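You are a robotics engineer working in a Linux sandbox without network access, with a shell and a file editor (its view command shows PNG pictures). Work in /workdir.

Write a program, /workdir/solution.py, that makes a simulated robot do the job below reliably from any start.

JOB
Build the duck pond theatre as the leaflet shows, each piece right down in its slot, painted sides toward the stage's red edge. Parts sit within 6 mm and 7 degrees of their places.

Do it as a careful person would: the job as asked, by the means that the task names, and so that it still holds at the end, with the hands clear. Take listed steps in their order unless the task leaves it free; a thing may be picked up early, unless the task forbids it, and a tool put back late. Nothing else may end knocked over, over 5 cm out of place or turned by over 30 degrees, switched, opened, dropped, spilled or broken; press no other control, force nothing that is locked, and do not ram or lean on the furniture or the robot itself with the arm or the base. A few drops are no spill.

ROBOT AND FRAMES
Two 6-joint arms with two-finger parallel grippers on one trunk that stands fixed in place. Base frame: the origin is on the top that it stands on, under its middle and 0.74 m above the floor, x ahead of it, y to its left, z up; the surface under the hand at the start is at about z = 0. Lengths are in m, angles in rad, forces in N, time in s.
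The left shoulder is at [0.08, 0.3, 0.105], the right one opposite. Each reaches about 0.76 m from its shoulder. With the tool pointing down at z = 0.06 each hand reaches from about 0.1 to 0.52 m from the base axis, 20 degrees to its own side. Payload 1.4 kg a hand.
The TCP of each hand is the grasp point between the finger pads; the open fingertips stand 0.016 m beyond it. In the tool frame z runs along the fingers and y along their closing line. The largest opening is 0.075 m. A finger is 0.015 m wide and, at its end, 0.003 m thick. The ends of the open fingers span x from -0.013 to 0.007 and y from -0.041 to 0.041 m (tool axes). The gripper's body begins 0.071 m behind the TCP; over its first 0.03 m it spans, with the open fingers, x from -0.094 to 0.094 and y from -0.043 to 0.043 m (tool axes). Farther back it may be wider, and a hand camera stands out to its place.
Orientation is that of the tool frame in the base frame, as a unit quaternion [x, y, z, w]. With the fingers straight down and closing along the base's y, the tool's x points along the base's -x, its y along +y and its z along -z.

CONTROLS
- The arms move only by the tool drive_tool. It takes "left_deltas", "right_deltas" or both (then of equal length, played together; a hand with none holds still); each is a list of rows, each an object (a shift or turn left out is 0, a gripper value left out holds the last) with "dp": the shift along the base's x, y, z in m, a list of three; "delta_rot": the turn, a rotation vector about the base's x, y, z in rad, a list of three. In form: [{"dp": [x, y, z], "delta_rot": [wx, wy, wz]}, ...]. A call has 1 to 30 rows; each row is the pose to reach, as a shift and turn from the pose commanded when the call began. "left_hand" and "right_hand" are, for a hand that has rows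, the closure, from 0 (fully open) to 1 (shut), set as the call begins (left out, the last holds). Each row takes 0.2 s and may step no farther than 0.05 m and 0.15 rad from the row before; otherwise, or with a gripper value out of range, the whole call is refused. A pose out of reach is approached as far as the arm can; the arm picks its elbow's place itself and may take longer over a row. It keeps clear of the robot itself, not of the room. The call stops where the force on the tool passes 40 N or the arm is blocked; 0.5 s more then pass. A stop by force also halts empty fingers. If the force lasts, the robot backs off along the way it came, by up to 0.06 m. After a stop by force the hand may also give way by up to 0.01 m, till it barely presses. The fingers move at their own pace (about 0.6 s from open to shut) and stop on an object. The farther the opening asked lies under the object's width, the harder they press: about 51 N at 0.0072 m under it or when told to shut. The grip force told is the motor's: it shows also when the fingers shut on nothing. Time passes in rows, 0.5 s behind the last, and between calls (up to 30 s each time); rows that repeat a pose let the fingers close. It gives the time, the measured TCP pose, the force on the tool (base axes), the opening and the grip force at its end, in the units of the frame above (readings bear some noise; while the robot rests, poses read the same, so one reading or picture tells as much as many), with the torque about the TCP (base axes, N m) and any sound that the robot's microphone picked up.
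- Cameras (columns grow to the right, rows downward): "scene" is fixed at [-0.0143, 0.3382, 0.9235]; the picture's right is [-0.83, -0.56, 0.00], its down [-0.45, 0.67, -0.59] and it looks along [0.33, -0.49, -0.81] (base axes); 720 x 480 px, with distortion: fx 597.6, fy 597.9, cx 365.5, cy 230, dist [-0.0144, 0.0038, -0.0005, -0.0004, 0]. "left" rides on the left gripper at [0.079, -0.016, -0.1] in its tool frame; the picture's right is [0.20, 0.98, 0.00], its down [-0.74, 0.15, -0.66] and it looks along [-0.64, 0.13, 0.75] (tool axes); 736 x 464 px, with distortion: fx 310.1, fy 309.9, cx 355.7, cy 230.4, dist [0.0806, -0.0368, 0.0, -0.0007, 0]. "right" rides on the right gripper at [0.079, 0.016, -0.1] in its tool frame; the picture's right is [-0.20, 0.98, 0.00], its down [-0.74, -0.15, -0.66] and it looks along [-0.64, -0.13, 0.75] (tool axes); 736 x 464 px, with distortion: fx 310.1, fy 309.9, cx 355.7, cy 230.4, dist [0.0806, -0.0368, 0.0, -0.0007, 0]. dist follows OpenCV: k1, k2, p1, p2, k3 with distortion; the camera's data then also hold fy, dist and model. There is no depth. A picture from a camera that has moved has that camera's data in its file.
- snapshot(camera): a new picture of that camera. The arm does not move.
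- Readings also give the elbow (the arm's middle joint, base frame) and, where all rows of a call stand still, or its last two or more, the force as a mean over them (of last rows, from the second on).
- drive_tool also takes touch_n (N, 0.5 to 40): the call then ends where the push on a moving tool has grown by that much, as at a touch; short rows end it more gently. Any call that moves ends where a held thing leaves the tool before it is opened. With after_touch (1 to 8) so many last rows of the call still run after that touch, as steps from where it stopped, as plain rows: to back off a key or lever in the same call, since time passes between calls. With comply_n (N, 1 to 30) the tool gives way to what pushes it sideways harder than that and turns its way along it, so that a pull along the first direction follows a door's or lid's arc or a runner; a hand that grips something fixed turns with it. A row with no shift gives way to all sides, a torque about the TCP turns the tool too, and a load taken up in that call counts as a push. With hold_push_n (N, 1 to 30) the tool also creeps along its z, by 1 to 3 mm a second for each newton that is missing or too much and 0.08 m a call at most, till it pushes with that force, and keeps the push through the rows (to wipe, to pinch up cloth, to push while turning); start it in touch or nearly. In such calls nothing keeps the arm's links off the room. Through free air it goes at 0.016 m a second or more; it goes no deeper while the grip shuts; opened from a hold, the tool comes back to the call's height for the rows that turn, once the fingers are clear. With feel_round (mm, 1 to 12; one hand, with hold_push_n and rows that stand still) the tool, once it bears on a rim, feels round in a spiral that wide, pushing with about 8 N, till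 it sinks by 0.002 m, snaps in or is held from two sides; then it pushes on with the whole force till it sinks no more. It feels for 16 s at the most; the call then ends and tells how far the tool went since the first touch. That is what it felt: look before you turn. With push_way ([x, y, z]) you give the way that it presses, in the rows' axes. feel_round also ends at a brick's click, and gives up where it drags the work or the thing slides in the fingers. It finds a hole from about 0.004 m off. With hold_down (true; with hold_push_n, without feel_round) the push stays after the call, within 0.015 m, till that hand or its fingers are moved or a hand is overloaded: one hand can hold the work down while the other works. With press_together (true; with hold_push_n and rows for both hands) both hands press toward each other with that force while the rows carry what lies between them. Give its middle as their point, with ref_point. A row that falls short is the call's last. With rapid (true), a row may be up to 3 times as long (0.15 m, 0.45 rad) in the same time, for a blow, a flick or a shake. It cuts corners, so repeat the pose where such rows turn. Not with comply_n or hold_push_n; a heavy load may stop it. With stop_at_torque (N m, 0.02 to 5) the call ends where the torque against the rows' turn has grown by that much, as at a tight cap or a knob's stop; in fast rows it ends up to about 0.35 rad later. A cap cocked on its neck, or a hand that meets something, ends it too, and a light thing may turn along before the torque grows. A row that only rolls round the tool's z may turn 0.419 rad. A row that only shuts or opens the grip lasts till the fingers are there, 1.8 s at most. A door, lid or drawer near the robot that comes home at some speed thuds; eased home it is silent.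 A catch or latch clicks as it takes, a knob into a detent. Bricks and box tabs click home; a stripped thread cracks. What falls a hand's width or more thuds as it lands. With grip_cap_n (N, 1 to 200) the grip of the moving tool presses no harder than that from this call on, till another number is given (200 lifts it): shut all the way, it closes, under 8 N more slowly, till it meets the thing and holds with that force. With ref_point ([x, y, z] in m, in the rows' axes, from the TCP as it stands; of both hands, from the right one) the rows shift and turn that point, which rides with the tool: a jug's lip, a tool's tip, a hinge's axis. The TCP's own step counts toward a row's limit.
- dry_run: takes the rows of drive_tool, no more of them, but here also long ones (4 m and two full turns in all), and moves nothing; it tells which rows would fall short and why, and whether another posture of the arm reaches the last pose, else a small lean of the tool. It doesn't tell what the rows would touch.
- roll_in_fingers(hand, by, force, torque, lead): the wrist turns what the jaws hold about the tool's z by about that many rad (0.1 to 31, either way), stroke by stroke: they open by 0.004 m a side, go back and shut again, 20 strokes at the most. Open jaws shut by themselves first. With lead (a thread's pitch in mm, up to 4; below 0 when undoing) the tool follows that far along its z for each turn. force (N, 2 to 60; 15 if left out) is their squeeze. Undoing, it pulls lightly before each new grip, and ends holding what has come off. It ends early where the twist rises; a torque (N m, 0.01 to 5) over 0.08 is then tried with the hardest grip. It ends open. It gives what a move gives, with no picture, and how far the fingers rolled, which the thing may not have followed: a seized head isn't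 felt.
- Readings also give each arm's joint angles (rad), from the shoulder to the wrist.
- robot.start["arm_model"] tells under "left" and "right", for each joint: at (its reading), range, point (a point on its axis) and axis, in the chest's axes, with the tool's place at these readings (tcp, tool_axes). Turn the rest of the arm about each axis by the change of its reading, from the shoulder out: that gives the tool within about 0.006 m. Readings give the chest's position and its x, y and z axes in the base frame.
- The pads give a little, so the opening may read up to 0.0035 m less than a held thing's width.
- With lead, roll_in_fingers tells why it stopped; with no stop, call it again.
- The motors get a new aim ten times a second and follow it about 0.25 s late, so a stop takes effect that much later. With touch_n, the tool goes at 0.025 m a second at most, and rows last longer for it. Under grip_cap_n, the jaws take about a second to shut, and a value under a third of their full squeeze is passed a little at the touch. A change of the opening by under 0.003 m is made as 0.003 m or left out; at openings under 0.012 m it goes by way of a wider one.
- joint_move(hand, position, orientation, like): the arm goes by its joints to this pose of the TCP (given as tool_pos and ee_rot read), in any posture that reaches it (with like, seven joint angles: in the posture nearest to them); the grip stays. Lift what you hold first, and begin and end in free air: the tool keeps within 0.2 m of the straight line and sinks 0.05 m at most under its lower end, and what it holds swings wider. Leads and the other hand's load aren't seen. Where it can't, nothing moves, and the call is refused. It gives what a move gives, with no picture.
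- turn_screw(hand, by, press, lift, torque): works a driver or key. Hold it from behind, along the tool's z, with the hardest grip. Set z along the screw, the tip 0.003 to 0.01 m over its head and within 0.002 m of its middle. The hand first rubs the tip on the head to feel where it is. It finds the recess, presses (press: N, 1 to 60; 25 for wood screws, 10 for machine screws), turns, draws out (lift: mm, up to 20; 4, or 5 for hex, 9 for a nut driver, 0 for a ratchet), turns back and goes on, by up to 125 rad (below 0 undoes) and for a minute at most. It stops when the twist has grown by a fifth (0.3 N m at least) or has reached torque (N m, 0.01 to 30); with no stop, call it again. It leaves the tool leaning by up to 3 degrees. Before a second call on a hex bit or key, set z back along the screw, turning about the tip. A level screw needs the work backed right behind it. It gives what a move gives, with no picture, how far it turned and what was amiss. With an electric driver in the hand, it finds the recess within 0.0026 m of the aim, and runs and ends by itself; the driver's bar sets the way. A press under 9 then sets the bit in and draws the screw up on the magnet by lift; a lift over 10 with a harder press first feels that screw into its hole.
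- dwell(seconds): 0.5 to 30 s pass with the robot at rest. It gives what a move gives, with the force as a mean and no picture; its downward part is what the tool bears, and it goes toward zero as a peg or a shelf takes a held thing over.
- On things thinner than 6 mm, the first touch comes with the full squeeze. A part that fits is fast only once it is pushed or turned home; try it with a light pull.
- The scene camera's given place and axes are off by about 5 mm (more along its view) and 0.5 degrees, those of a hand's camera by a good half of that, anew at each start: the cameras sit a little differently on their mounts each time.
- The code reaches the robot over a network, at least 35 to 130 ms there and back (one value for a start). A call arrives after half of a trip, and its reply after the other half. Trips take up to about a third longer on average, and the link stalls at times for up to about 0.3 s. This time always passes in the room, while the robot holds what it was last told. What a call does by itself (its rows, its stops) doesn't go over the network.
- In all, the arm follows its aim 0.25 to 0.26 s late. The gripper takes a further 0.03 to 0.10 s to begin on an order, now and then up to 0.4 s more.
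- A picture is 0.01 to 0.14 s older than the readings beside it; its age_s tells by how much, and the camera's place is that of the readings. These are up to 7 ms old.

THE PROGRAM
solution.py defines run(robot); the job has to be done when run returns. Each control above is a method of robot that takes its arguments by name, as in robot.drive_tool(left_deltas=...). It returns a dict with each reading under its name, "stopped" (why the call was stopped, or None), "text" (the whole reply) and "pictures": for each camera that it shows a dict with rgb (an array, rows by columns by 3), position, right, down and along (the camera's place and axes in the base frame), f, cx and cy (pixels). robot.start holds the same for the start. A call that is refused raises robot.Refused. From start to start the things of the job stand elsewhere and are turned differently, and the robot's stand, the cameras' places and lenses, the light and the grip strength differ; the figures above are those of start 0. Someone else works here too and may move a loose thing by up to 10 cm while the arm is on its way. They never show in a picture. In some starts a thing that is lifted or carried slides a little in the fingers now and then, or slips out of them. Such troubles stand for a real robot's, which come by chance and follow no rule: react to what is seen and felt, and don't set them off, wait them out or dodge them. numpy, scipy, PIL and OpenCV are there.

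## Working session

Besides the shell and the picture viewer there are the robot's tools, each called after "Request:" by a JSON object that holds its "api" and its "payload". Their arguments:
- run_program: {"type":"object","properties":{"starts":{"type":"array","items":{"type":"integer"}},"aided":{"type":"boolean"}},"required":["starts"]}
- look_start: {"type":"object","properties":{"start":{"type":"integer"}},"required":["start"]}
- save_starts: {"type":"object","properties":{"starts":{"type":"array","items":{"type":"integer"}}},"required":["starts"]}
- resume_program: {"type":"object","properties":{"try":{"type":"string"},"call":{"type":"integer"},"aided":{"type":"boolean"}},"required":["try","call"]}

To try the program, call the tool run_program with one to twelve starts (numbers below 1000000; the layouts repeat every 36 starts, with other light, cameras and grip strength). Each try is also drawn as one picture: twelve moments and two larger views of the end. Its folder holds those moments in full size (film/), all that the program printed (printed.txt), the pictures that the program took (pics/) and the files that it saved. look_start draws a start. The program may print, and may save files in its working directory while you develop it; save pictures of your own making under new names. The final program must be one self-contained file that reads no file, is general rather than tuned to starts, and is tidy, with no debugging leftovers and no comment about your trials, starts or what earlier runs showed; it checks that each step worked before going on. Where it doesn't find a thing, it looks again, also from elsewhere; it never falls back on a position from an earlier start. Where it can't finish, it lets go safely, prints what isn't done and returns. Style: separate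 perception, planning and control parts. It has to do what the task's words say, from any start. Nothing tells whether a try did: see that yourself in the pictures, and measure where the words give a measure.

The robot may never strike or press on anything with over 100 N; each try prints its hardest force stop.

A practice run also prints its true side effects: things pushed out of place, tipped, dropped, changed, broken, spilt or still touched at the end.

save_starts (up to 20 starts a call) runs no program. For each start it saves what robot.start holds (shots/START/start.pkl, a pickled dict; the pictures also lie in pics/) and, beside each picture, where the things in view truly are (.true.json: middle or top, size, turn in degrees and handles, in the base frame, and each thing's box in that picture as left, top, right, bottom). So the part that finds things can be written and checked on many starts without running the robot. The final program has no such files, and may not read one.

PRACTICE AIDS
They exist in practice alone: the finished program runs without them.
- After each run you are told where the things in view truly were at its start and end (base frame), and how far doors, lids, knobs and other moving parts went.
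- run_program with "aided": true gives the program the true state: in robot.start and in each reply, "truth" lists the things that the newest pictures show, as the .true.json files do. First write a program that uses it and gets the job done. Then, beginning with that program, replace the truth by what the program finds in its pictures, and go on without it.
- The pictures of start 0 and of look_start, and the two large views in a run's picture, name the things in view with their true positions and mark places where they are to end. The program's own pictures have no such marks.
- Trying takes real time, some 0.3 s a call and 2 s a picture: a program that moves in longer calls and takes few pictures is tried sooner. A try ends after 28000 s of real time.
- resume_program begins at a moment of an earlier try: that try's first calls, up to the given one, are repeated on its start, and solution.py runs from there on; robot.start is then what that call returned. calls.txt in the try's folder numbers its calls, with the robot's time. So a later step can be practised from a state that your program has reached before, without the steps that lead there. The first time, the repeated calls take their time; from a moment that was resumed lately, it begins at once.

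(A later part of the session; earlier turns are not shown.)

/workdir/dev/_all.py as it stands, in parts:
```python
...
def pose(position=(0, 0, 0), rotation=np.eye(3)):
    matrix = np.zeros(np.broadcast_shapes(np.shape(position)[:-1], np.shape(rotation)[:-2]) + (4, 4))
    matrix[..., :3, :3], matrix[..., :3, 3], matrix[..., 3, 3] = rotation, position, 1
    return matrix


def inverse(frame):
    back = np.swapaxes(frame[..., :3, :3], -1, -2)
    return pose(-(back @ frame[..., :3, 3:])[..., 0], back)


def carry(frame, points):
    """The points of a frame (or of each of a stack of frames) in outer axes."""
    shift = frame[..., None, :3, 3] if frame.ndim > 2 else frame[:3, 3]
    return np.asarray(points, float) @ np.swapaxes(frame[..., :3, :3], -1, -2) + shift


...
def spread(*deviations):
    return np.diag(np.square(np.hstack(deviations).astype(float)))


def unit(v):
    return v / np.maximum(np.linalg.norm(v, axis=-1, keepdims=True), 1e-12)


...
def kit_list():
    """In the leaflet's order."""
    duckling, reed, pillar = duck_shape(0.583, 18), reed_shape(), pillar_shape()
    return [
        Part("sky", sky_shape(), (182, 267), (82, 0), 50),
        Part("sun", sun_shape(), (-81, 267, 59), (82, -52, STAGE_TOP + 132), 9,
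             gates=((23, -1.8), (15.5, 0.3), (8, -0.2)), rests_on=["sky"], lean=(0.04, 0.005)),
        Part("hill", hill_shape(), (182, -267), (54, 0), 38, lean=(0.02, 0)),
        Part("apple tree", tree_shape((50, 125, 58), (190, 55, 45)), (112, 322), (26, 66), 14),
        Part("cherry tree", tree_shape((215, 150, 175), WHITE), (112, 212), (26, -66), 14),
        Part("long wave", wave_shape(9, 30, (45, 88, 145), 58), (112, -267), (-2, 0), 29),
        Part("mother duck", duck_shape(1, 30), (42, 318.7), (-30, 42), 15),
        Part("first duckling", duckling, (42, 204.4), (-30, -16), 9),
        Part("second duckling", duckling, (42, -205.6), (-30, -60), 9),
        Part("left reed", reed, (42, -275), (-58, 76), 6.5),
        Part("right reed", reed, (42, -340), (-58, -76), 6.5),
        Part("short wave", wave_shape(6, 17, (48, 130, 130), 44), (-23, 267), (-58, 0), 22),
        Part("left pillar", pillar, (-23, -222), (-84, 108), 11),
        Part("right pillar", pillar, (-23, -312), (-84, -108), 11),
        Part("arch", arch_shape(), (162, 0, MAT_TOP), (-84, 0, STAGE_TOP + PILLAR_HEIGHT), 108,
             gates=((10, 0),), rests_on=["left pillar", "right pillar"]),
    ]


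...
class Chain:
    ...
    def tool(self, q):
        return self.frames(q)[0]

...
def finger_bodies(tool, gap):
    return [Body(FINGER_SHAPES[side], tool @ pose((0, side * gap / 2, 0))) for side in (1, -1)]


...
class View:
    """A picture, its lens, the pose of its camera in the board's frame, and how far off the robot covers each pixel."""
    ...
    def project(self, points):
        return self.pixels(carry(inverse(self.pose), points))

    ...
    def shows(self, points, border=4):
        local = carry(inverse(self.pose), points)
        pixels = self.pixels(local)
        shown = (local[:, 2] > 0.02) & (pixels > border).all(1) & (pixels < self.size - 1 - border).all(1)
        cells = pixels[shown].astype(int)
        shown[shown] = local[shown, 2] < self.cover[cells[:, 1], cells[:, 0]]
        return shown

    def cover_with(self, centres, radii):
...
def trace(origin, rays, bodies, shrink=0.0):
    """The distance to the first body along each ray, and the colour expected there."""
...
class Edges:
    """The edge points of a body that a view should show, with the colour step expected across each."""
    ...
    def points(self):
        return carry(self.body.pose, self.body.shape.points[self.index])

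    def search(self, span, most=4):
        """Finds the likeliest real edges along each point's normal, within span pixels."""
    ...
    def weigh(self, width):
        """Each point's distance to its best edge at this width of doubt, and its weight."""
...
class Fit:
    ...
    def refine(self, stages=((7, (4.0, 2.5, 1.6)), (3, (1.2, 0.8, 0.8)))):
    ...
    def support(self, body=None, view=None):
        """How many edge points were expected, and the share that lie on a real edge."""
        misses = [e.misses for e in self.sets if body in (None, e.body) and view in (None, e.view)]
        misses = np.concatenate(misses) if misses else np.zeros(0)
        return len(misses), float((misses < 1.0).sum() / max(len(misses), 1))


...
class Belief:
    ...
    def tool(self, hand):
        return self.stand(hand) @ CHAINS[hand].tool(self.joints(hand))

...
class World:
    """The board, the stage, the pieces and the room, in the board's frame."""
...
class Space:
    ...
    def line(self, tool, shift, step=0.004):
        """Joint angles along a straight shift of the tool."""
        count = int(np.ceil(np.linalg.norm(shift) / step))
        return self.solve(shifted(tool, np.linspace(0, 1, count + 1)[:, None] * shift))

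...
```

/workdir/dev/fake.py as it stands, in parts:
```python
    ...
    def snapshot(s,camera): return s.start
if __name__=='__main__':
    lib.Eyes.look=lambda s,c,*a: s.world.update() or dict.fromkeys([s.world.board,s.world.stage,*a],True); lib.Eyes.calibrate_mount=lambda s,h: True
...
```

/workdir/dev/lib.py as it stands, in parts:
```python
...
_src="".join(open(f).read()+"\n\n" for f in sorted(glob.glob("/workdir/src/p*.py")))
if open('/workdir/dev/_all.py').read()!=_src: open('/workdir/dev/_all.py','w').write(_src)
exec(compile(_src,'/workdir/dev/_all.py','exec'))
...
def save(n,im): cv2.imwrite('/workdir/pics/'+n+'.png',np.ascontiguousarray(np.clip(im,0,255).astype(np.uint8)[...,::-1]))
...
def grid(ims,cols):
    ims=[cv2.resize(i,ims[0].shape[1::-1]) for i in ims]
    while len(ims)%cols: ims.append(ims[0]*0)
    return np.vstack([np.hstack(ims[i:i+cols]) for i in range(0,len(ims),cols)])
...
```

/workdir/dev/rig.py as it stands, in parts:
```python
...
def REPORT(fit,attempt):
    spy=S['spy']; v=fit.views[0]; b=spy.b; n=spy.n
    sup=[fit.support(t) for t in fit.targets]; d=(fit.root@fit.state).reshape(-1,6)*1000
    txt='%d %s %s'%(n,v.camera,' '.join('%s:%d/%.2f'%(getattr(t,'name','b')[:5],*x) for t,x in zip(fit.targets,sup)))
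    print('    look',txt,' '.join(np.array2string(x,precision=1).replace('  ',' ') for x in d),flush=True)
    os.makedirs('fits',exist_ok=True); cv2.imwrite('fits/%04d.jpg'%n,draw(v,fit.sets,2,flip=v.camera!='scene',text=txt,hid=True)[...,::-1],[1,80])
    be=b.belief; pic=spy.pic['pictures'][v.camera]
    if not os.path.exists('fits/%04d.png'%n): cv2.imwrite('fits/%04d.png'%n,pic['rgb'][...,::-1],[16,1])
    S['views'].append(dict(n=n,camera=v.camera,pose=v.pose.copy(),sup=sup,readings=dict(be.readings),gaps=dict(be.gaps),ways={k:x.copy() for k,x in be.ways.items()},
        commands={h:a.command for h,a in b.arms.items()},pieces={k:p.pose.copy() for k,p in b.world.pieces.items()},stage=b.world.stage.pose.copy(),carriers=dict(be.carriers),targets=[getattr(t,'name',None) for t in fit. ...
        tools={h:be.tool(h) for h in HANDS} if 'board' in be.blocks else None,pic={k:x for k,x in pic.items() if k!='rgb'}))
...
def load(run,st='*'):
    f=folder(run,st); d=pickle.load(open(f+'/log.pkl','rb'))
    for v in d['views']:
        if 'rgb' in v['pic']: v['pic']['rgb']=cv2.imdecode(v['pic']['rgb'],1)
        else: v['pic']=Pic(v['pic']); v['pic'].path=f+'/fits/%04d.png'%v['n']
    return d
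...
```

```bash
cd /workdir; grep -E "look (2[67][0-9]) " runs/013_start1/printed.txt | cut -c1-80 | uniq; cat > dev/crop.py <<'E'
"""crop.py RUN.START piece N... : raw and overlay, zoomed on a piece"""
import sys; sys.path.insert(0,'/workdir/dev')
from rig import *
def crops(run,st,name,ns,sc=None):
    d=load(run,st); w=World(); out=[]
    for n in ns:
        v=[x for x in d['views'] if x['n']==n]; v=[x for x in v if name in x['targets']][-1:] or v[-1:]; v=v[0]
        view=View(v['pic']); view.pose=v['pose']; view.camera=v['camera']
        for k,p in w.pieces.items(): p.pose=v['pieces'][k]
        w.stage.pose=v['stage']; p=w.stage if name=='stage' else w.pieces[name]
        scene=[w.board,w.stage,*w.pieces.values()]
        for h in HANDS: scene+=finger_bodies(v['tools'][h],v['gaps'][h])
        e=Edges(view,p,scene,2.0); e.search(3); e.weigh(1.0)
        px=view.project(e.points()); c=(px.min(0)+px.max(0))/2; r=max(np.ptp(px,axis=0).max()/2+8,20); s=420/(2*r)
        M=np.array([[s,0,210-s*c[0]],[0,s,210-s*c[1]]])
        im=np.clip(cv2.warpAffine(view.image,M,(420,420),flags=cv2.INTER_CUBIC),0,255).astype(np.uint8); ov=im.copy()
        for q,k in zip(px@M[:,:2].T+M[:,2],e.misses): cv2.circle(ov,tuple(np.round(q*16).astype(int)),22,(0,0,255) if k<1 else (255,0,0),-1,cv2.LINE_AA,4)
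        im,ov=im[::-1,::-1].copy(),ov[::-1,::-1].copy(); cv2.putText(im,'%d %s x%.1f'%(n,v['camera'],s),(5,18),0,0.55,(255,0,255),2)
        out.append(np.vstack([im,ov]))
    return out
if __name__=='__main__':
    run,_,st=sys.argv[1].partition('.'); save('a',grid(crops(int(run),st or '*',sys.argv[2],map(int,sys.argv[3:])),min(4,len(sys.argv)-3)))
E
python dev/crop.py 13.1 "first duckling" 301 302 308 309
```

```text
    look 263 right b:146/0.76 stage:202/0.79 mothe:174/0.71 [-0.1 -0.  0.  0.7 -
    look 264 left b:82/1.00 stage:588/0.75 mothe:127/0.57 [-0.3 -0.  0.5 -0.4 0.
    look 264 left b:82/1.00 stage:588/0.75 mothe:125/0.58 [-0.3 -0.  0.5 -0.5 0.
    look 264 left b:82/1.00 stage:588/0.75 mothe:126/0.58 [-0.3 -0.  0.5 -0.5 0.
    look 267 left b:80/0.94 stage:602/0.84 mothe:138/0.58 [-0.2 -0.  0.1 0.5 -1.
    look 267 left b:80/0.94 stage:603/0.84 mothe:135/0.61 [-0.2 -0.  0.1 0.5 -1.
    look 267 left b:80/0.94 stage:603/0.84 mothe:136/0.60 [-0.2 -0.  0.1 0.5 -1.
    look 268 right b:147/0.76 stage:195/0.82 mothe:252/0.76 [-0. -0. -0.  0.3 -0
    look 274 right b:853/0.79 stage:98/0.99 first:142/0.50 [ 0.6 0.3 0.1 1.2 -0.
    look 274 right b:853/0.80 stage:98/0.99 first:142/0.50 [ 0.6 0.3 0.1 1.2 -0.
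    look 274 right b:853/0.80 stage:98/0.99 first:142/0.49 [ 0.5 0.3 0.1 1.2 -0.
    look 274 right b:853/0.80 stage:98/0.99 [ 0.5 0.3 0.1 1.1 -0.7 0.8] [ 0.2 -0
    look 276 right b:865/0.83 stage:92/0.99 first:143/0.50 [-0.  0.1 0. -0.1 2.6
    look 276 right b:865/0.83 stage:92/0.99 [-0.  0.1 0. -0.1 2.6 -0.9] [ 0.1 -0
    look 278 right b:875/0.82 stage:79/0.99 first:141/0.45 [-0.  0.2 -0.5 -2.4 3
    look 278 right b:875/0.82 stage:79/0.99 [-0.  0.2 -0.5 -2.5 2.9 1.3] [ 0.1 -
```

View /workdir/pics/a.png

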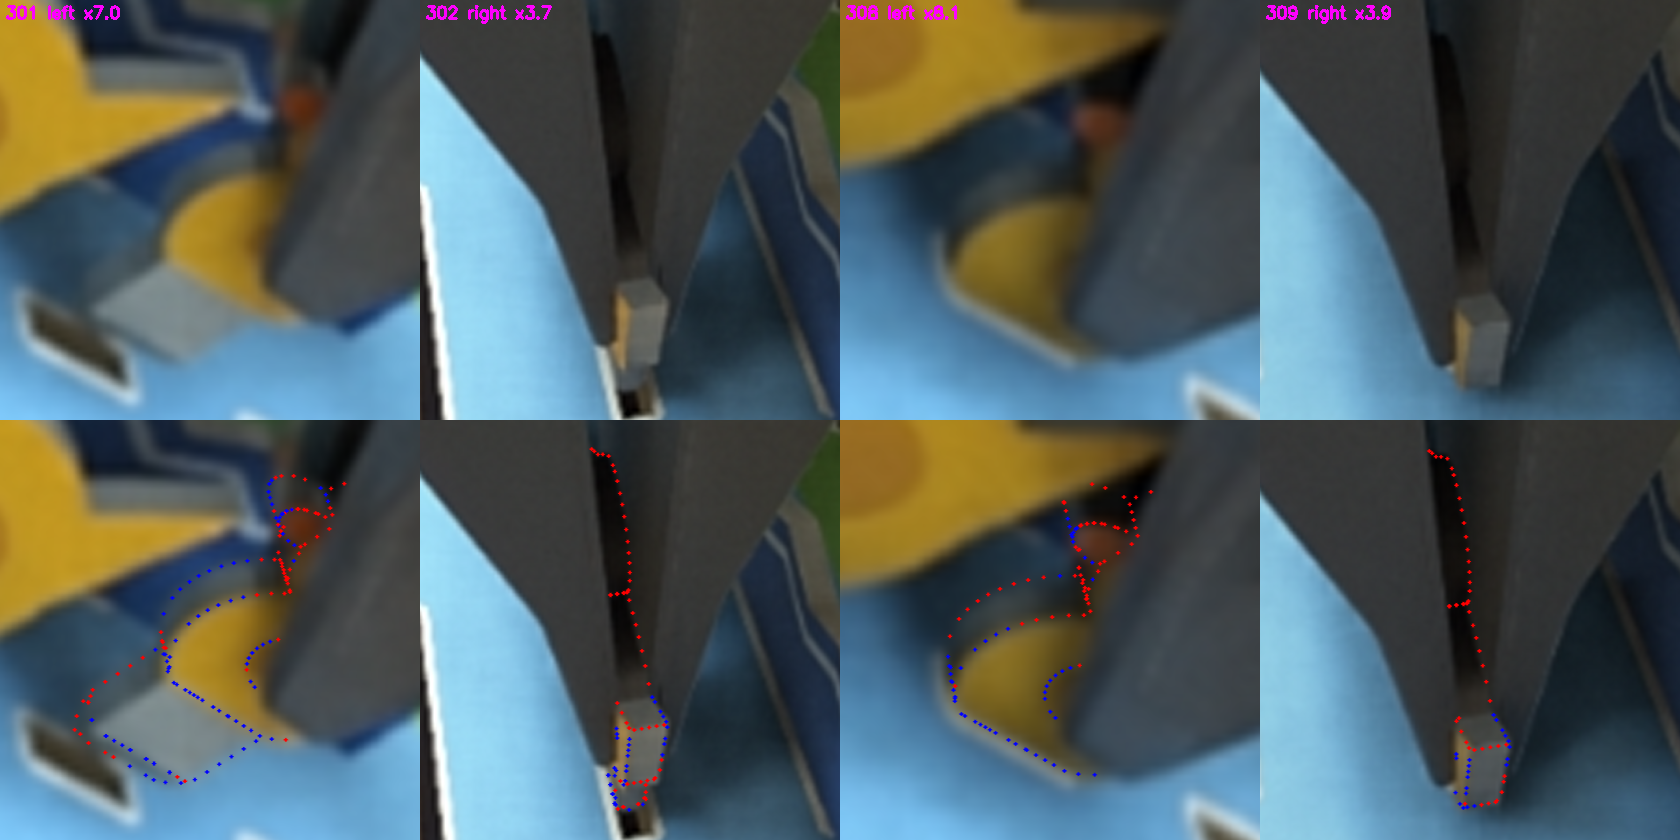

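```bash
cd /workdir; cat > dev/t20.py <<'E'
import sys; sys.path.insert(0,'/workdir/dev')
from crop import *
save('a',grid(crops(13,1,'first duckling',[274,278])+crops(13,9,'short wave',[725])+crops(13,1,'mother duck',[268]),4))
E
python dev/t20.py
```

```text
(no output)
```

View /workdir/pics/a.png

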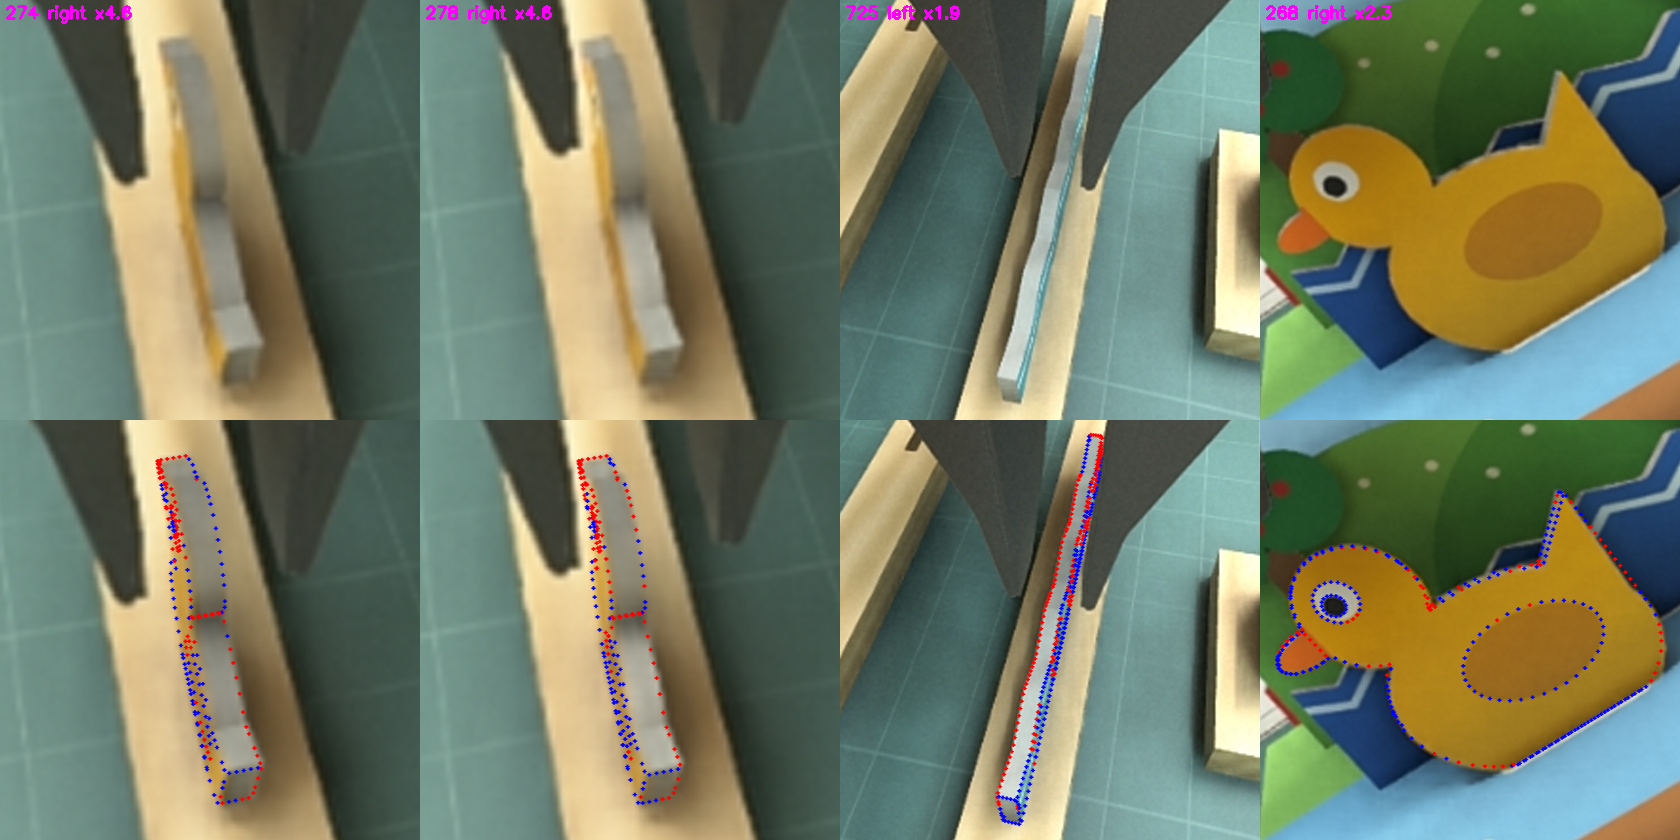

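```bash
cd /workdir; cat > dev/mosaic.py <<'E'
import sys; sys.path.insert(0,'/workdir/dev')
from rig import *
W=World()
def setup(v):
    view=View(v['pic']); view.pose=v['pose'].copy(); view.camera=v['camera']
    for k,p in W.pieces.items(): p.pose=v['pieces'][k].copy()
    W.stage.pose=v['stage'].copy(); scene=[W.board,W.stage,*W.pieces.values()]
    for h in HANDS:
        scene+=finger_bodies(v['tools'][h],v['gaps'][h]); ch=CHAINS[h]
        solid=np.ones(len(ch.radii),bool); solid[:len(ch.hand)]=ch.hand[:,2]<(-0.05 if h==view.camera else -0.04)
        balls=carry(v['tools'][h]@inverse(ch.tool(v['readings'][h])),ch.balls(v['readings'][h],v['gaps'][h]))
        solid&=np.linalg.norm(balls-view.pose[:3,3],axis=1)>ch.radii+0.03
        view.cover_with(balls[solid],ch.radii[solid]+(0.005 if h==view.camera else 0.008))
    return view,scene
def allviews(runs):
    out=[]
    for run,st in runs:
        by={}
        for v in load(run,st)['views']:
            if v['tools'] is not None and v['camera']!='scene' and 'stage' in v['targets']: v['run']=(run,st); by[v['n']]=v
        out+=by.values()
    return out
def mosaic(views,names,res,pad=4,best=8,back=False):
    p=W.pieces[names[0]]; s=p.shape.solids[0]; lo,hi=p.shape.low[1:]-pad*MM,p.shape.high[1:]+pad*MM; x=s.high[2] if back else s.low[2]
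    w,h=np.ceil((hi-lo)/res).astype(int); j,i=np.meshgrid(np.arange(w),np.arange(h)); P=np.c_[np.full(j.size,x),hi[0]-j.ravel()*res,hi[1]-i.ravel()*res]
    c=[]
    for v in views:
        for nm in names:
            eye=carry(inverse(v['pieces'][nm]),v['pose'][:3,3])-(p.shape.low+p.shape.high)/2; d=np.linalg.norm(eye)
            loc=carry(inverse(v['pose'])@v['pieces'][nm],(p.shape.low+p.shape.high)/2)
            if abs(loc[0])<loc[2] and abs(loc[1])<0.7*loc[2]: c.append(((1 if back else -1)*eye[0]/d**2*(1.5 if nm in v['targets'] else 1),nm,v))
    c.sort(key=lambda t:-t[0]); acc=np.zeros((len(P),3)); wt=np.zeros(len(P)); used=[]
    for sc,nm,v in c[:400]:
        if any(np.linalg.norm(carry(inverse(v['pieces'][nm]),v['pose'][:3,3])-u)<0.015 for u in used): continue
        view,scene=setup(v); q=W.pieces[nm]
        fit=Fit([view],[q],scene,[q],spread([0.0006]*3,[0.008]*3)).refine()
        if fit.support()[1]<0.62 or fit.support()[0]<50: continue
        used.append(carry(inverse(v['pieces'][nm]),v['pose'][:3,3]))
        Q=carry(q.pose,P); eye=view.pose[:3,3]; L=np.linalg.norm(Q-eye,axis=1)
        ok=view.shows(Q,1); sub=np.flatnonzero(ok); ok[sub]=trace(eye,unit(Q[sub]-eye),[b for b in scene if b is not q],-0.5*MM)[0]>L[sub]-1.5*MM
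        m=view.project(Q).reshape(h,w,2).astype(np.float32); col=cv2.remap(view.image,m[...,0],m[...,1],cv2.INTER_CUBIC).reshape(-1,3)
        k=(ok+1e-4)*sc**3; acc+=col*k[:,None]; wt+=k
        if len(used)>=best: break
    im=np.clip(acc/wt[:,None],0,255).reshape(h,w,3).astype(np.uint8); raw=im.copy()
    for o in [s.outline]+s.decals: cv2.polylines(im,[np.round((hi-o)/res*16).astype(np.int32)],True,(255,0,255),1,cv2.LINE_AA,4)
    for t in range(-150,150,10):
        a=np.round((hi-t*MM)/res).astype(int)
        cv2.line(im,(a[0],0),(a[0],6),(0,0,0)); cv2.putText(im,str(t),(a[0]-8,18),0,0.35,(0,0,0)); cv2.line(im,(0,a[1]),(6,a[1]),(0,0,0)); cv2.putText(im,str(t),(8,a[1]+3),0,0.35,(0,0,0))
    print(names,len(used)); pickle.dump((raw,hi,res),open('/workdir/pics/mosaic_%s.pkl'%names[0].replace(' ','_'),'wb'))
    return im
def side(ims):
    H=max(i.shape[0] for i in ims); return np.hstack([np.pad(i,((0,H-i.shape[0]),(0,4),(0,0))) for i in ims])
if __name__=='__main__':
    V=allviews([(13,1),(13,8),(13,9)])
    save('a',side([mosaic(V,['mother duck'],0.1*MM),mosaic(V,['first duckling','second duckling'],0.08*MM),mosaic(V,['left reed','right reed'],0.1*MM)]))
    save('b',side([mosaic(V,['apple tree'],0.15*MM),mosaic(V,['cherry tree'],0.15*MM),mosaic(V,['left pillar','right pillar'],0.18*MM),mosaic(V,['sun'],0.12*MM)]))
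    ims=[mosaic(V,['long wave'],0.15*MM),mosaic(V,['short wave'],0.1*MM),mosaic(V,['arch'],0.18*MM)]
    save('c',side([i.transpose(1,0,2) for i in ims]).transpose(1,0,2))
    save('d',side([mosaic(V,['sky'],0.26*MM),mosaic(V,['hill'],0.24*MM)]))
E
time python dev/mosaic.py
```

```text
['mother duck'] 8
['first duckling', 'second duckling'] 8
['left reed', 'right reed'] 8
['apple tree'] 8
['cherry tree'] 8
['left pillar', 'right pillar'] 8
['sun'] 8
['long wave'] 8
['short wave'] 8
['arch'] 8
['sky'] 8
['hill'] 8
real	1m56.202s
user	1m42.963s
sys	0m13.467s
```

View /workdir/pics/a.png

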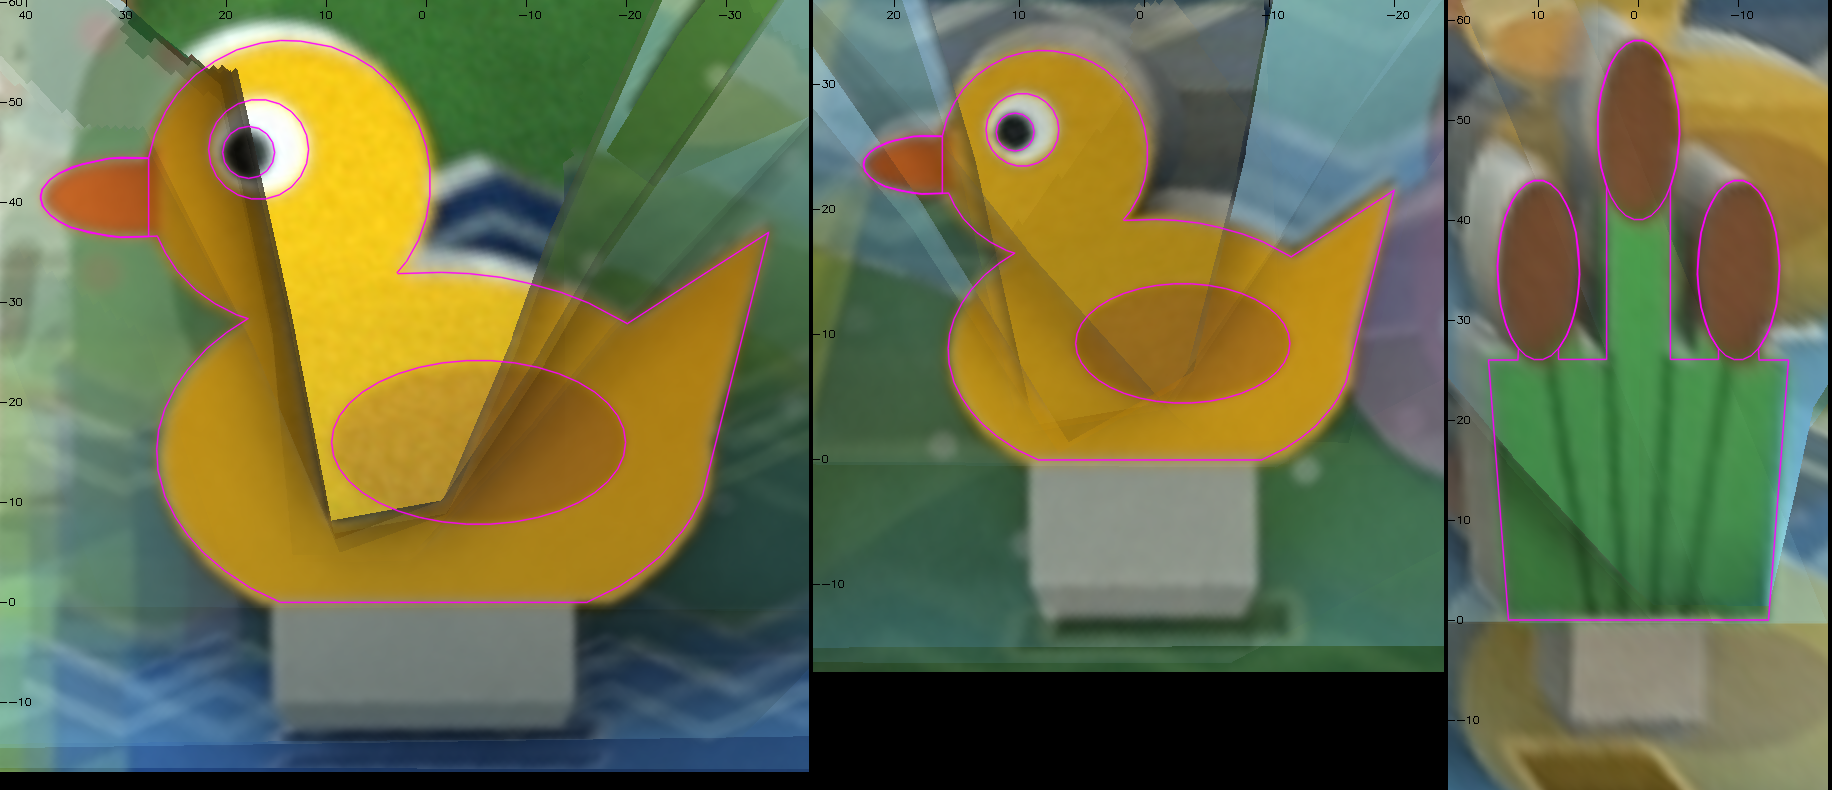

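View /workdir/pics/b.png

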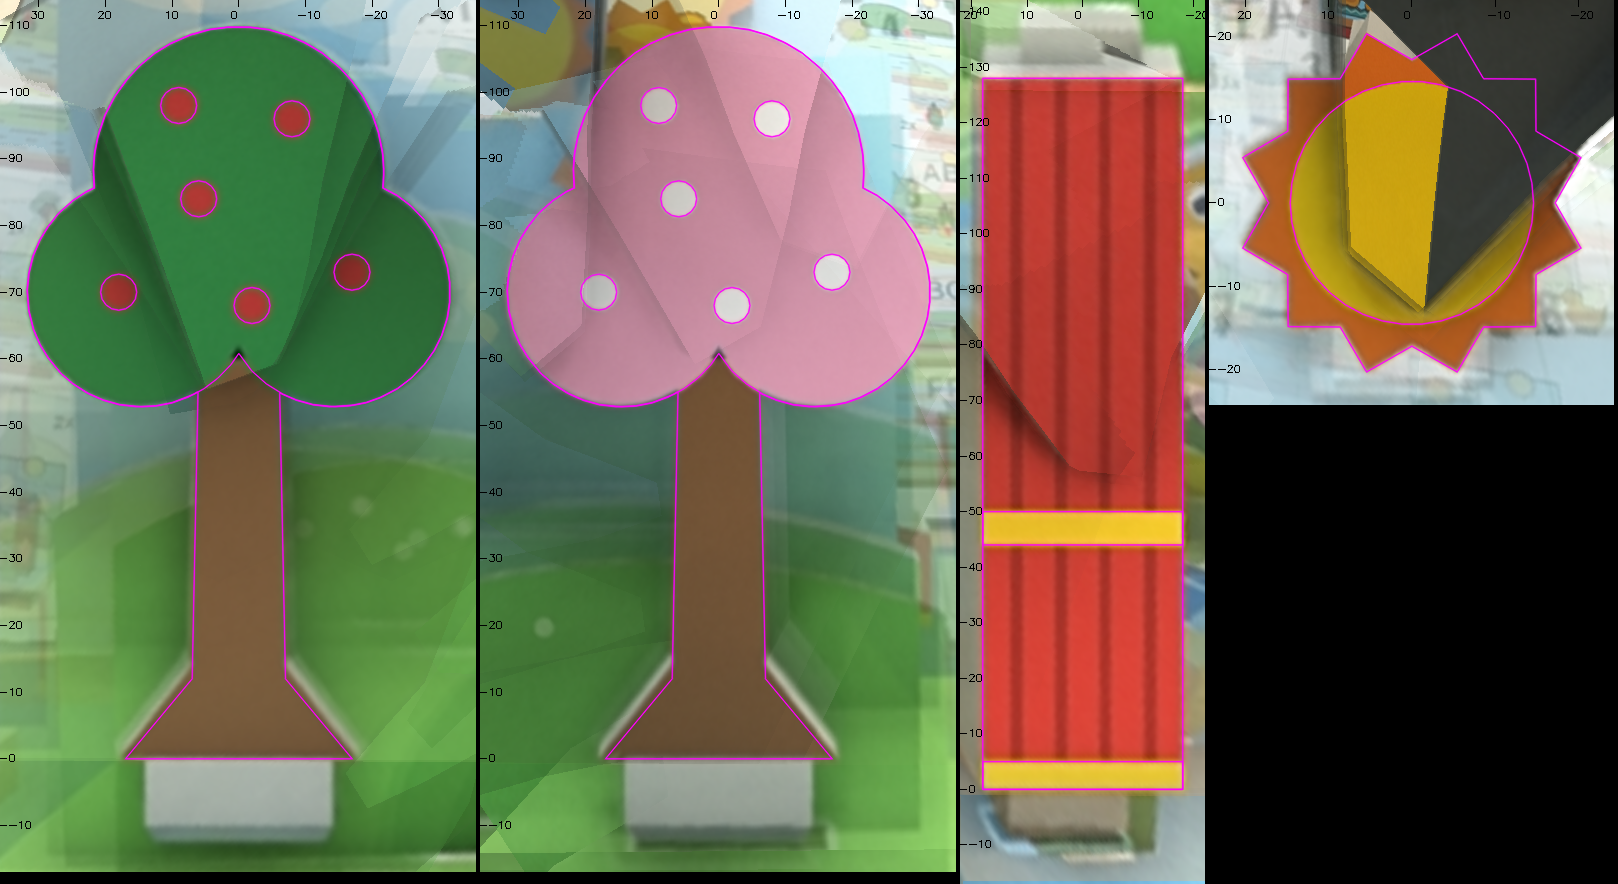

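View /workdir/pics/c.png

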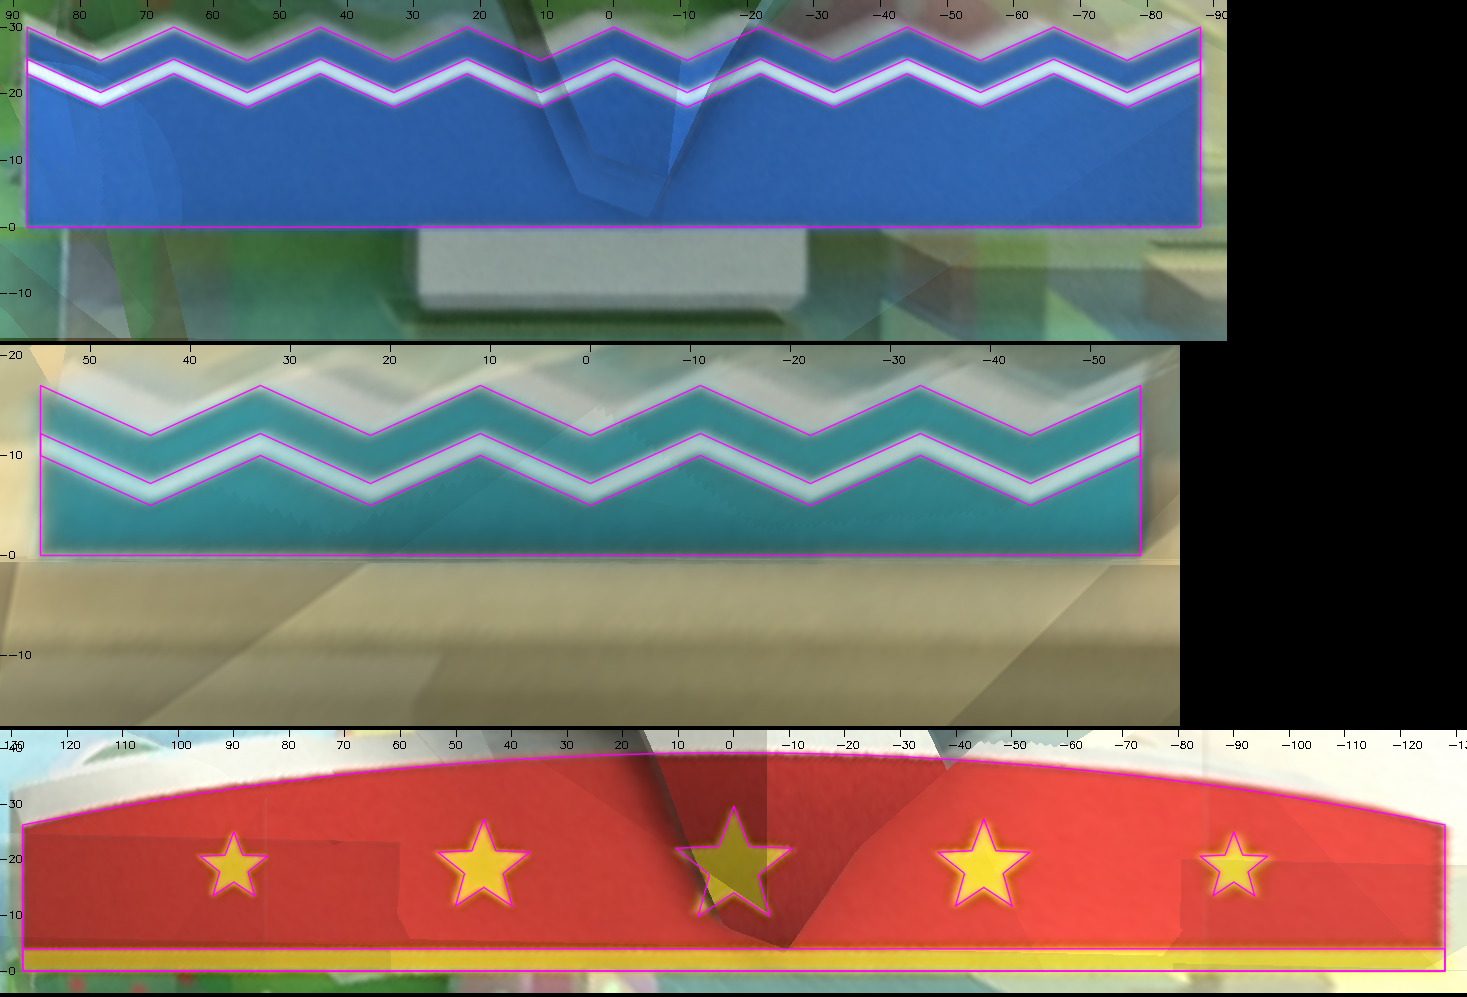

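View /workdir/pics/d.png

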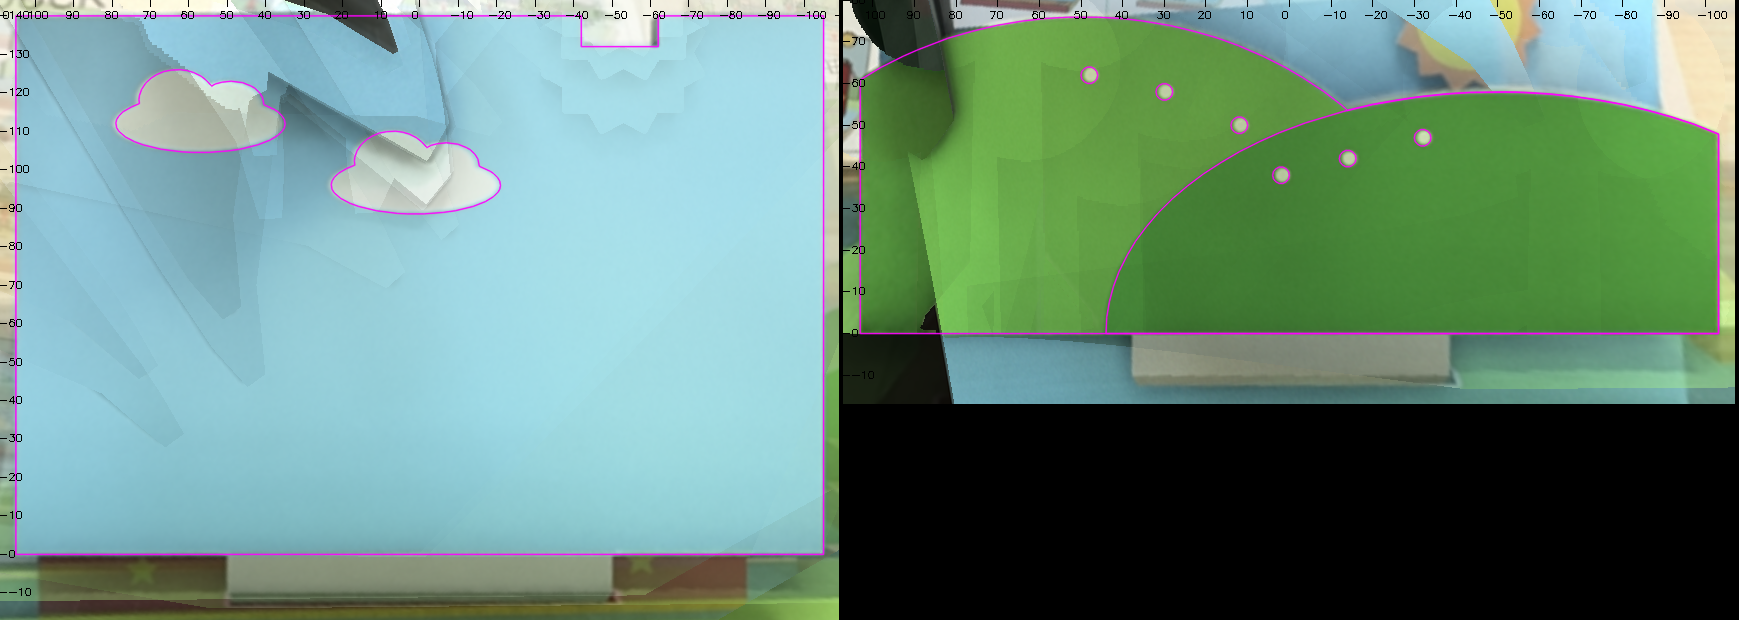

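```bash
cd /workdir; grep -E "^  \[(4[5-9]|5[0-9]|6[0-9]|7[0-9]|35[0-9]|36[0-9]|37[0-4]|43[5-9]|44[0-9]|45[0-7]|51[0-9]|52[0-9]|53[0-5]|7[4-9][0-9])\]" runs/013_start9/printed.txt | grep -v grasp | cut -c1-120; cat dev/lag.py
```

```text
  [47] settle [ -0.4  -0.8  -3.3 -12.7  15.7  -8.7] glide
  [48] settle [ -2.2  -0.8  -4.1 -10.7  16.5  -0.7] trim
  [51] settle [-1.9 -1.1 -3.  -4.4  8.2 -0.2] glide
  [52] settle [-3.8 -0.   0.6 -1.1  5.9  1.5] trim
  [53] settle [-0.2 -0.8 -2.6 -1.3  5.2 -5. ] trim
  [54] settle [ 0.6 -0.6 -1.4  0.3 -0.9 -3.4] trim
  [55] settle [-0.7  0.3  0.7  1.5 -2.8 -2.3] trim
  [56] settle [ 0.2  1.1  2.1  3.5 -8.6 -1.9] trim
  [57] plunged [-1.3  1.7 12.6 -1.7  1.8 11.8] 0
  [58] pushed [-1.1  1.  12.3 -1.4  1.  11.6]
  [59] settle [-1.6 -1.3 -4.  -5.6 15.4 -7.6] glide
  [60] settle [-1.5 -1.1 -2.9 -4.4 15.9 -0.1] trim
  [63] settle [ -3.2  -1.5  -2.2 -10.9  11.8  -0.6] glide
  [64] settle [ 0.4  0.1  0.7 -6.2 -1.4 -2.7] trim
  [65] plunged [-1.   1.6 11.7 -0.8  1.6 11.7] 1
  [66] pushed [-0.2  1.2 11.9  0.   1.2 11.2]
  [67] settle [ 0.2 -0.8 -3.8 -5.6  5.  -1.4] glide
  [68] settle [-0.1 -0.6 -1.1 -5.8  6.5 -5.9] trim
  [71] settle [ 0.2 -0.7 -0.3 -3.5 -2.3 -5.9] trim
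  [72] settle [-2.6 -1.6 -1.9 -6.9  9.1 -4.1] trim
  [73] settle [-2.9 -1.8 -2.  -8.8 10.  -2.6] trim
  [74] settle [-3.9 -0.2 -1.7 -8.9  8.6  2.5] trim
  [75] settle [-0.5  0.2 -0.3 -5.5 -1.5  0.7] trim
  [76] plunged [-0.6  0.7 11.8 -0.2  0.7 11.6] 2
  [77] pushed [ 1.3 -0.9  7.   0.9 -0.9  7.2]
  [350] settle [ 0.4  0.1 -3.2 -5.1 10.4 -1.3] glide
  [353] settle [-1.7 -1.2 -3.9 -5.8  6.7  3.9] trim
  [354] settle [ 1.8  1.6 -0.6 10.7 -8.   3.6] trim
  [355] settle [ 1.3 -0.3 -1.5  3.  -6.1  1.2] trim
  [356] settle [-1.1 -0.6 -2.2 -5.3  3.2 -0.9] trim
  [357] settle [-1.1 -0.1  0.  -1.6 -0.8  6. ] trim
  [358] settle [-0.7 -1.  -0.3 -3.6  0.1  3.3] trim
  [359] plunged [-1.8 -1.7 12.2 -1.7 -1.7 12.3] 0
  [360] pushed [-2.2 -1.2 12.1 -2.1 -1.2 11.9]
  [361] settle [ 0.4  1.3  0.1  3.1 -1.9  2.1] glide
  [364] settle [ 1.9  1.3  3.2  6.8 -7.  -0.7] trim
  [365] settle [-1.5  1.8 -1.2 -6.5  5.5 -3.6] trim
  [366] settle [ 0.5  2.1  1.3  1.  -1.4 -1.3] trim
  [367] settle [ -4.1  -2.4  -3.  -16.   14.7  -5.6] trim
  [368] settle [ 2.1  0.4 -1.1  3.7 -2.7  5.6] glide
  [369] settle [-0.4 -1.4  0.2  3.6 -1.2 -4.8] trim
  [370] plunged [-0.5 -1.6 10.1 -1.1 -1.6  9.8] 1
  [371] pushed [-1.3 -1.1 10.  -1.6 -1.1  9.9]
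  [374] sunk [-0.6 -2.9  8.3 -0.8 -2.8 12.9] True
  [439] settle [-0.2  0.8 -2.8  4.2  5.4  2.7] glide
  [442] settle [-1.2 -1.  -2.5  1.   3.4 -3.1] trim
  [443] settle [ 0.1  0.1 -1.5  2.7  1.2 14.2] trim
  [444] plunged [ 0.9 -1.9 12.3  1.3 -1.9 12.4] 0
  [445] pushed [ 0.8 -2.2 12.   0.9 -2.2 12.3]
  [446] settle [-1.2  2.3 -1.   0.9  5.2 -0.1] glide
  [447] settle [  2.3  -3.1   2.3 -15.6  -7.5  -4.9] trim
  [450] settle [ 0.4  1.   1.7  2.7 -1.1  2.7] glide
  [451] settle [-1.9  4.  -2.4 12.8  7.9  4.5] trim
  [452] settle [ 0.7 -1.4 -1.1 -2.4 -4.  -3.2] glide
  [453] settle [ -1.1  -2.1  -0.4  -3.1   0.2 -10.9] trim
  [454] settle [ 2.  -2.4  1.5 -8.3 -3.8 -5.6] trim
  [455] settle [-1.6  2.   0.4  5.4 10.4  4.6] trim
  [456] plunged [ 0.2  0.  11.   0.3  0.  11. ] 1
  [457] pushed [ 0.7 -0.6  7.6  0.8 -0.6  7.6]
  [513] settle [-0.6  0.5 -2.   3.5  4.3  2. ] glide
  [516] settle [-0.1  0.3  0.2 -9.5  2.4 -6.7] trim
  [517] plunged [-0.4  1.9 12.1 -0.5  1.9 12.2] 0
  [518] pushed [-0.6  2.  11.8 -0.7  2.  11.7]
  [519] settle [-0.5  1.3 -1.   7.9  1.5  0.4] glide
  [522] settle [-0.2 -0.7  0.8 -1.3  2.3  2.6] trim
  [523] settle [-1.3 -0.3  1.   2.3  3.  -0.1] trim
  [524] settle [ 0.4 -0.6  0.6 -1.3 -0.3  4.6] trim
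  [525] settle [ 1.3 -1.   0.2 -1.2 -2.7  2.5] trim
  [526] settle [-0.  -1.3  0.2  0.5 -2.7  4.4] trim
  [527] settle [-1.1  0.7  0.4  7.8  2.2 -0.3] trim
  [528] plunged [-1.3  1.2 12.9 -1.3  1.2 12.7] 1
  [529] pushed [-1.7  1.  12.6 -1.7  1.  12.5]
  [530] settle [ 0.3  0.4 -0.3 -1.   3.4  0.8] trim
  [533] settle [ 0.2 -0.5  1.4 -5.4  0.2 -0.3] trim
  [534] plunged [ 1.1 -0.2 10.   1.1 -0.2 10.2] 2
  [535] pushed [ 0.9 -0.4  6.6  0.9 -0.4  6.8]
  [750] settle [  2.8  -2.    4.4 -13.8 -19.6  -0.3] trim
  [751] settle [  3.1  -2.2   4.2 -13.8 -20.5   0.9] glide
  [752] settle [  3.9  -2.5   4.  -13.7 -23.9   0.2] glide
  [753] shut [ -2.6  -2.9   4.2 -11.9   2.4   0.2] 0.0095
  [755] grip [ -2.2  -2.4   3.6  31.1 -27.7   3.5]
  [761] settle [-0.4 -0.7 -3.1 -5.1  6.4 -0.2] glide
  [764] settle [-0.1 -0.9 -2.8 -1.   0.5 -2.8] trim
  [765] settle [ 0.3 -0.4  0.2  6.9 -2.4  4.2] trim
  [766] plunged [-1.1 -3.  12.7 -1.  -3.  12.7] 0
  [767] pushed [-0.8 -3.  12.5 -0.8 -3.  12.5]
  [768] settle [-0.1 -0.6 -2.1 -5.  -0.5 -1. ] glide
  [771] plunged [-0.9 -2.2 12.6 -1.  -2.2 12.7] 1
  [772] pushed [-1.2 -1.9 12.8 -1.2 -1.9 12.8]
  [773] settle [-1.1 -1.4  0.5  1.9  0.7  3.8] trim
  [776] settle [ 0.7  1.1  0.2  5.7 -2.1 -0.8] trim
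  [777] settle [ 0.8  1.9  0.2  8.3 -1.  -6.7] trim
  [778] settle [ -0.1  -0.7  -0.8  -2.3   2.3 -10.7] trim
  [779] settle [-0.3  0.4  2.3  4.8 -1.8  4.2] trim
  [780] plunged [-0.6 -2.8 12.9 -0.5 -2.8 12.9] 2
  [781] pushed [-1.  -2.9 12.7 -1.  -2.9 12.8]
  [782] settle [ 0.3  0.3 -1.  -4.9  0.4 -0.1] glide
  [785] settle [-0.1  0.7 -0.7 -4.6  4.2 -1.5] trim
  [786] plunged [-1.4 -1.2 12.7 -1.4 -1.2 12.8] 3
  [787] pushed [-1.6 -1.1 13.2 -1.5 -1.1 13. ]
  [788] settle [-1.3  0.1 -1.1  0.1  1.7 -2.8] trim
  [791] settle [-1.1 -0.7 -0.7 -0.3  3.3 -0.5] trim
  [792] settle [ 0.1  0.3 -0.5  1.7  2.1  2.6] trim
  [793] plunged [ 0.7 -0.6  6.6  0.7 -0.6  6.8] 4
  [796] sunk [ 0.2 -0.3  0.1  0.3 -0.3  0.3] True
import sys; sys.path.insert(0,'/workdir/dev')
from rig import *
def moves(run):
    d=load(run); cmd={}; rd={}; out=[]
    for i,(n,kw,r) in enumerate(d['log']):
        if n=='snapshot': continue
        for h in HANDS:
            c=CHAINS[h]; q=read_joints(r,h)
            if n=='joint_move' and kw['hand']==h: cmd[h]=c.solve(pose(kw['position'],Rotation.from_quat(kw['orientation']).as_matrix()))
            if h+'_deltas' in kw and h in cmd:
                T=c.tool(cmd[h]); Q=np.array([c.solve(nudged(T,np.r_[x['dp'],x['delta_rot']])) for x in kw[h+'_deltas']])
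                out.append(dict(n=i+1,hand=h,c0=cmd[h],Q=Q,q0=rd[h],q1=q,t=r['time_s'],f=r[h+'_force'])); cmd[h]=Q[-1]
            rd[h]=q
    return out
if __name__=='__main__':
    M=moves(int(sys.argv[1]))
    W=np.full((900,1700,3),255,np.uint8)
    for a,h in enumerate(HANDS):
        for j in range(6):
            ox,oy=j*283+141,a*450+225; cv2.line(W,(ox-140,oy),(ox+140,oy),(0,0,0)); cv2.line(W,(ox-140,oy-220),(ox-140,oy+220),(0,0,0))
            for k in (-30,-20,-10,10,20,30): cv2.line(W,(ox-140,oy-k*6),(ox+140,oy-k*6),(220,220,220))
            P=[]
            for m in M:
                if m['hand']!=h: continue
                Q=m['Q']; mv=(m['q1']-m['q0'])[j]
                if len(Q)<3 or np.abs(Q[-1]-Q[-3]).max()>1e-5 or abs(mv)<0.0015: continue
                P.append((CHAINS[h].load(m['q1'])[j] if j in(1,2,3,4) else m['q1'][j],(Q[-1]-m['q1'])[j],mv))
            P=np.array(P); lo,hi=P[:,0].min(),P[:,0].max(); cv2.putText(W,'%s %d %.2f..%.2f'%(h,j,lo,hi),(ox-135,oy-205),0,.5,(0,0,0))
            for x,y,mv in P: cv2.circle(W,(int(ox-130+260*(x-lo)/(hi-lo)),int(oy-y*6000)),2 if abs(mv)<.01 else 4,(255,0,0) if mv>0 else (0,0,255),-1 if abs(mv)<.01 else 1)
    save('a',W)
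```

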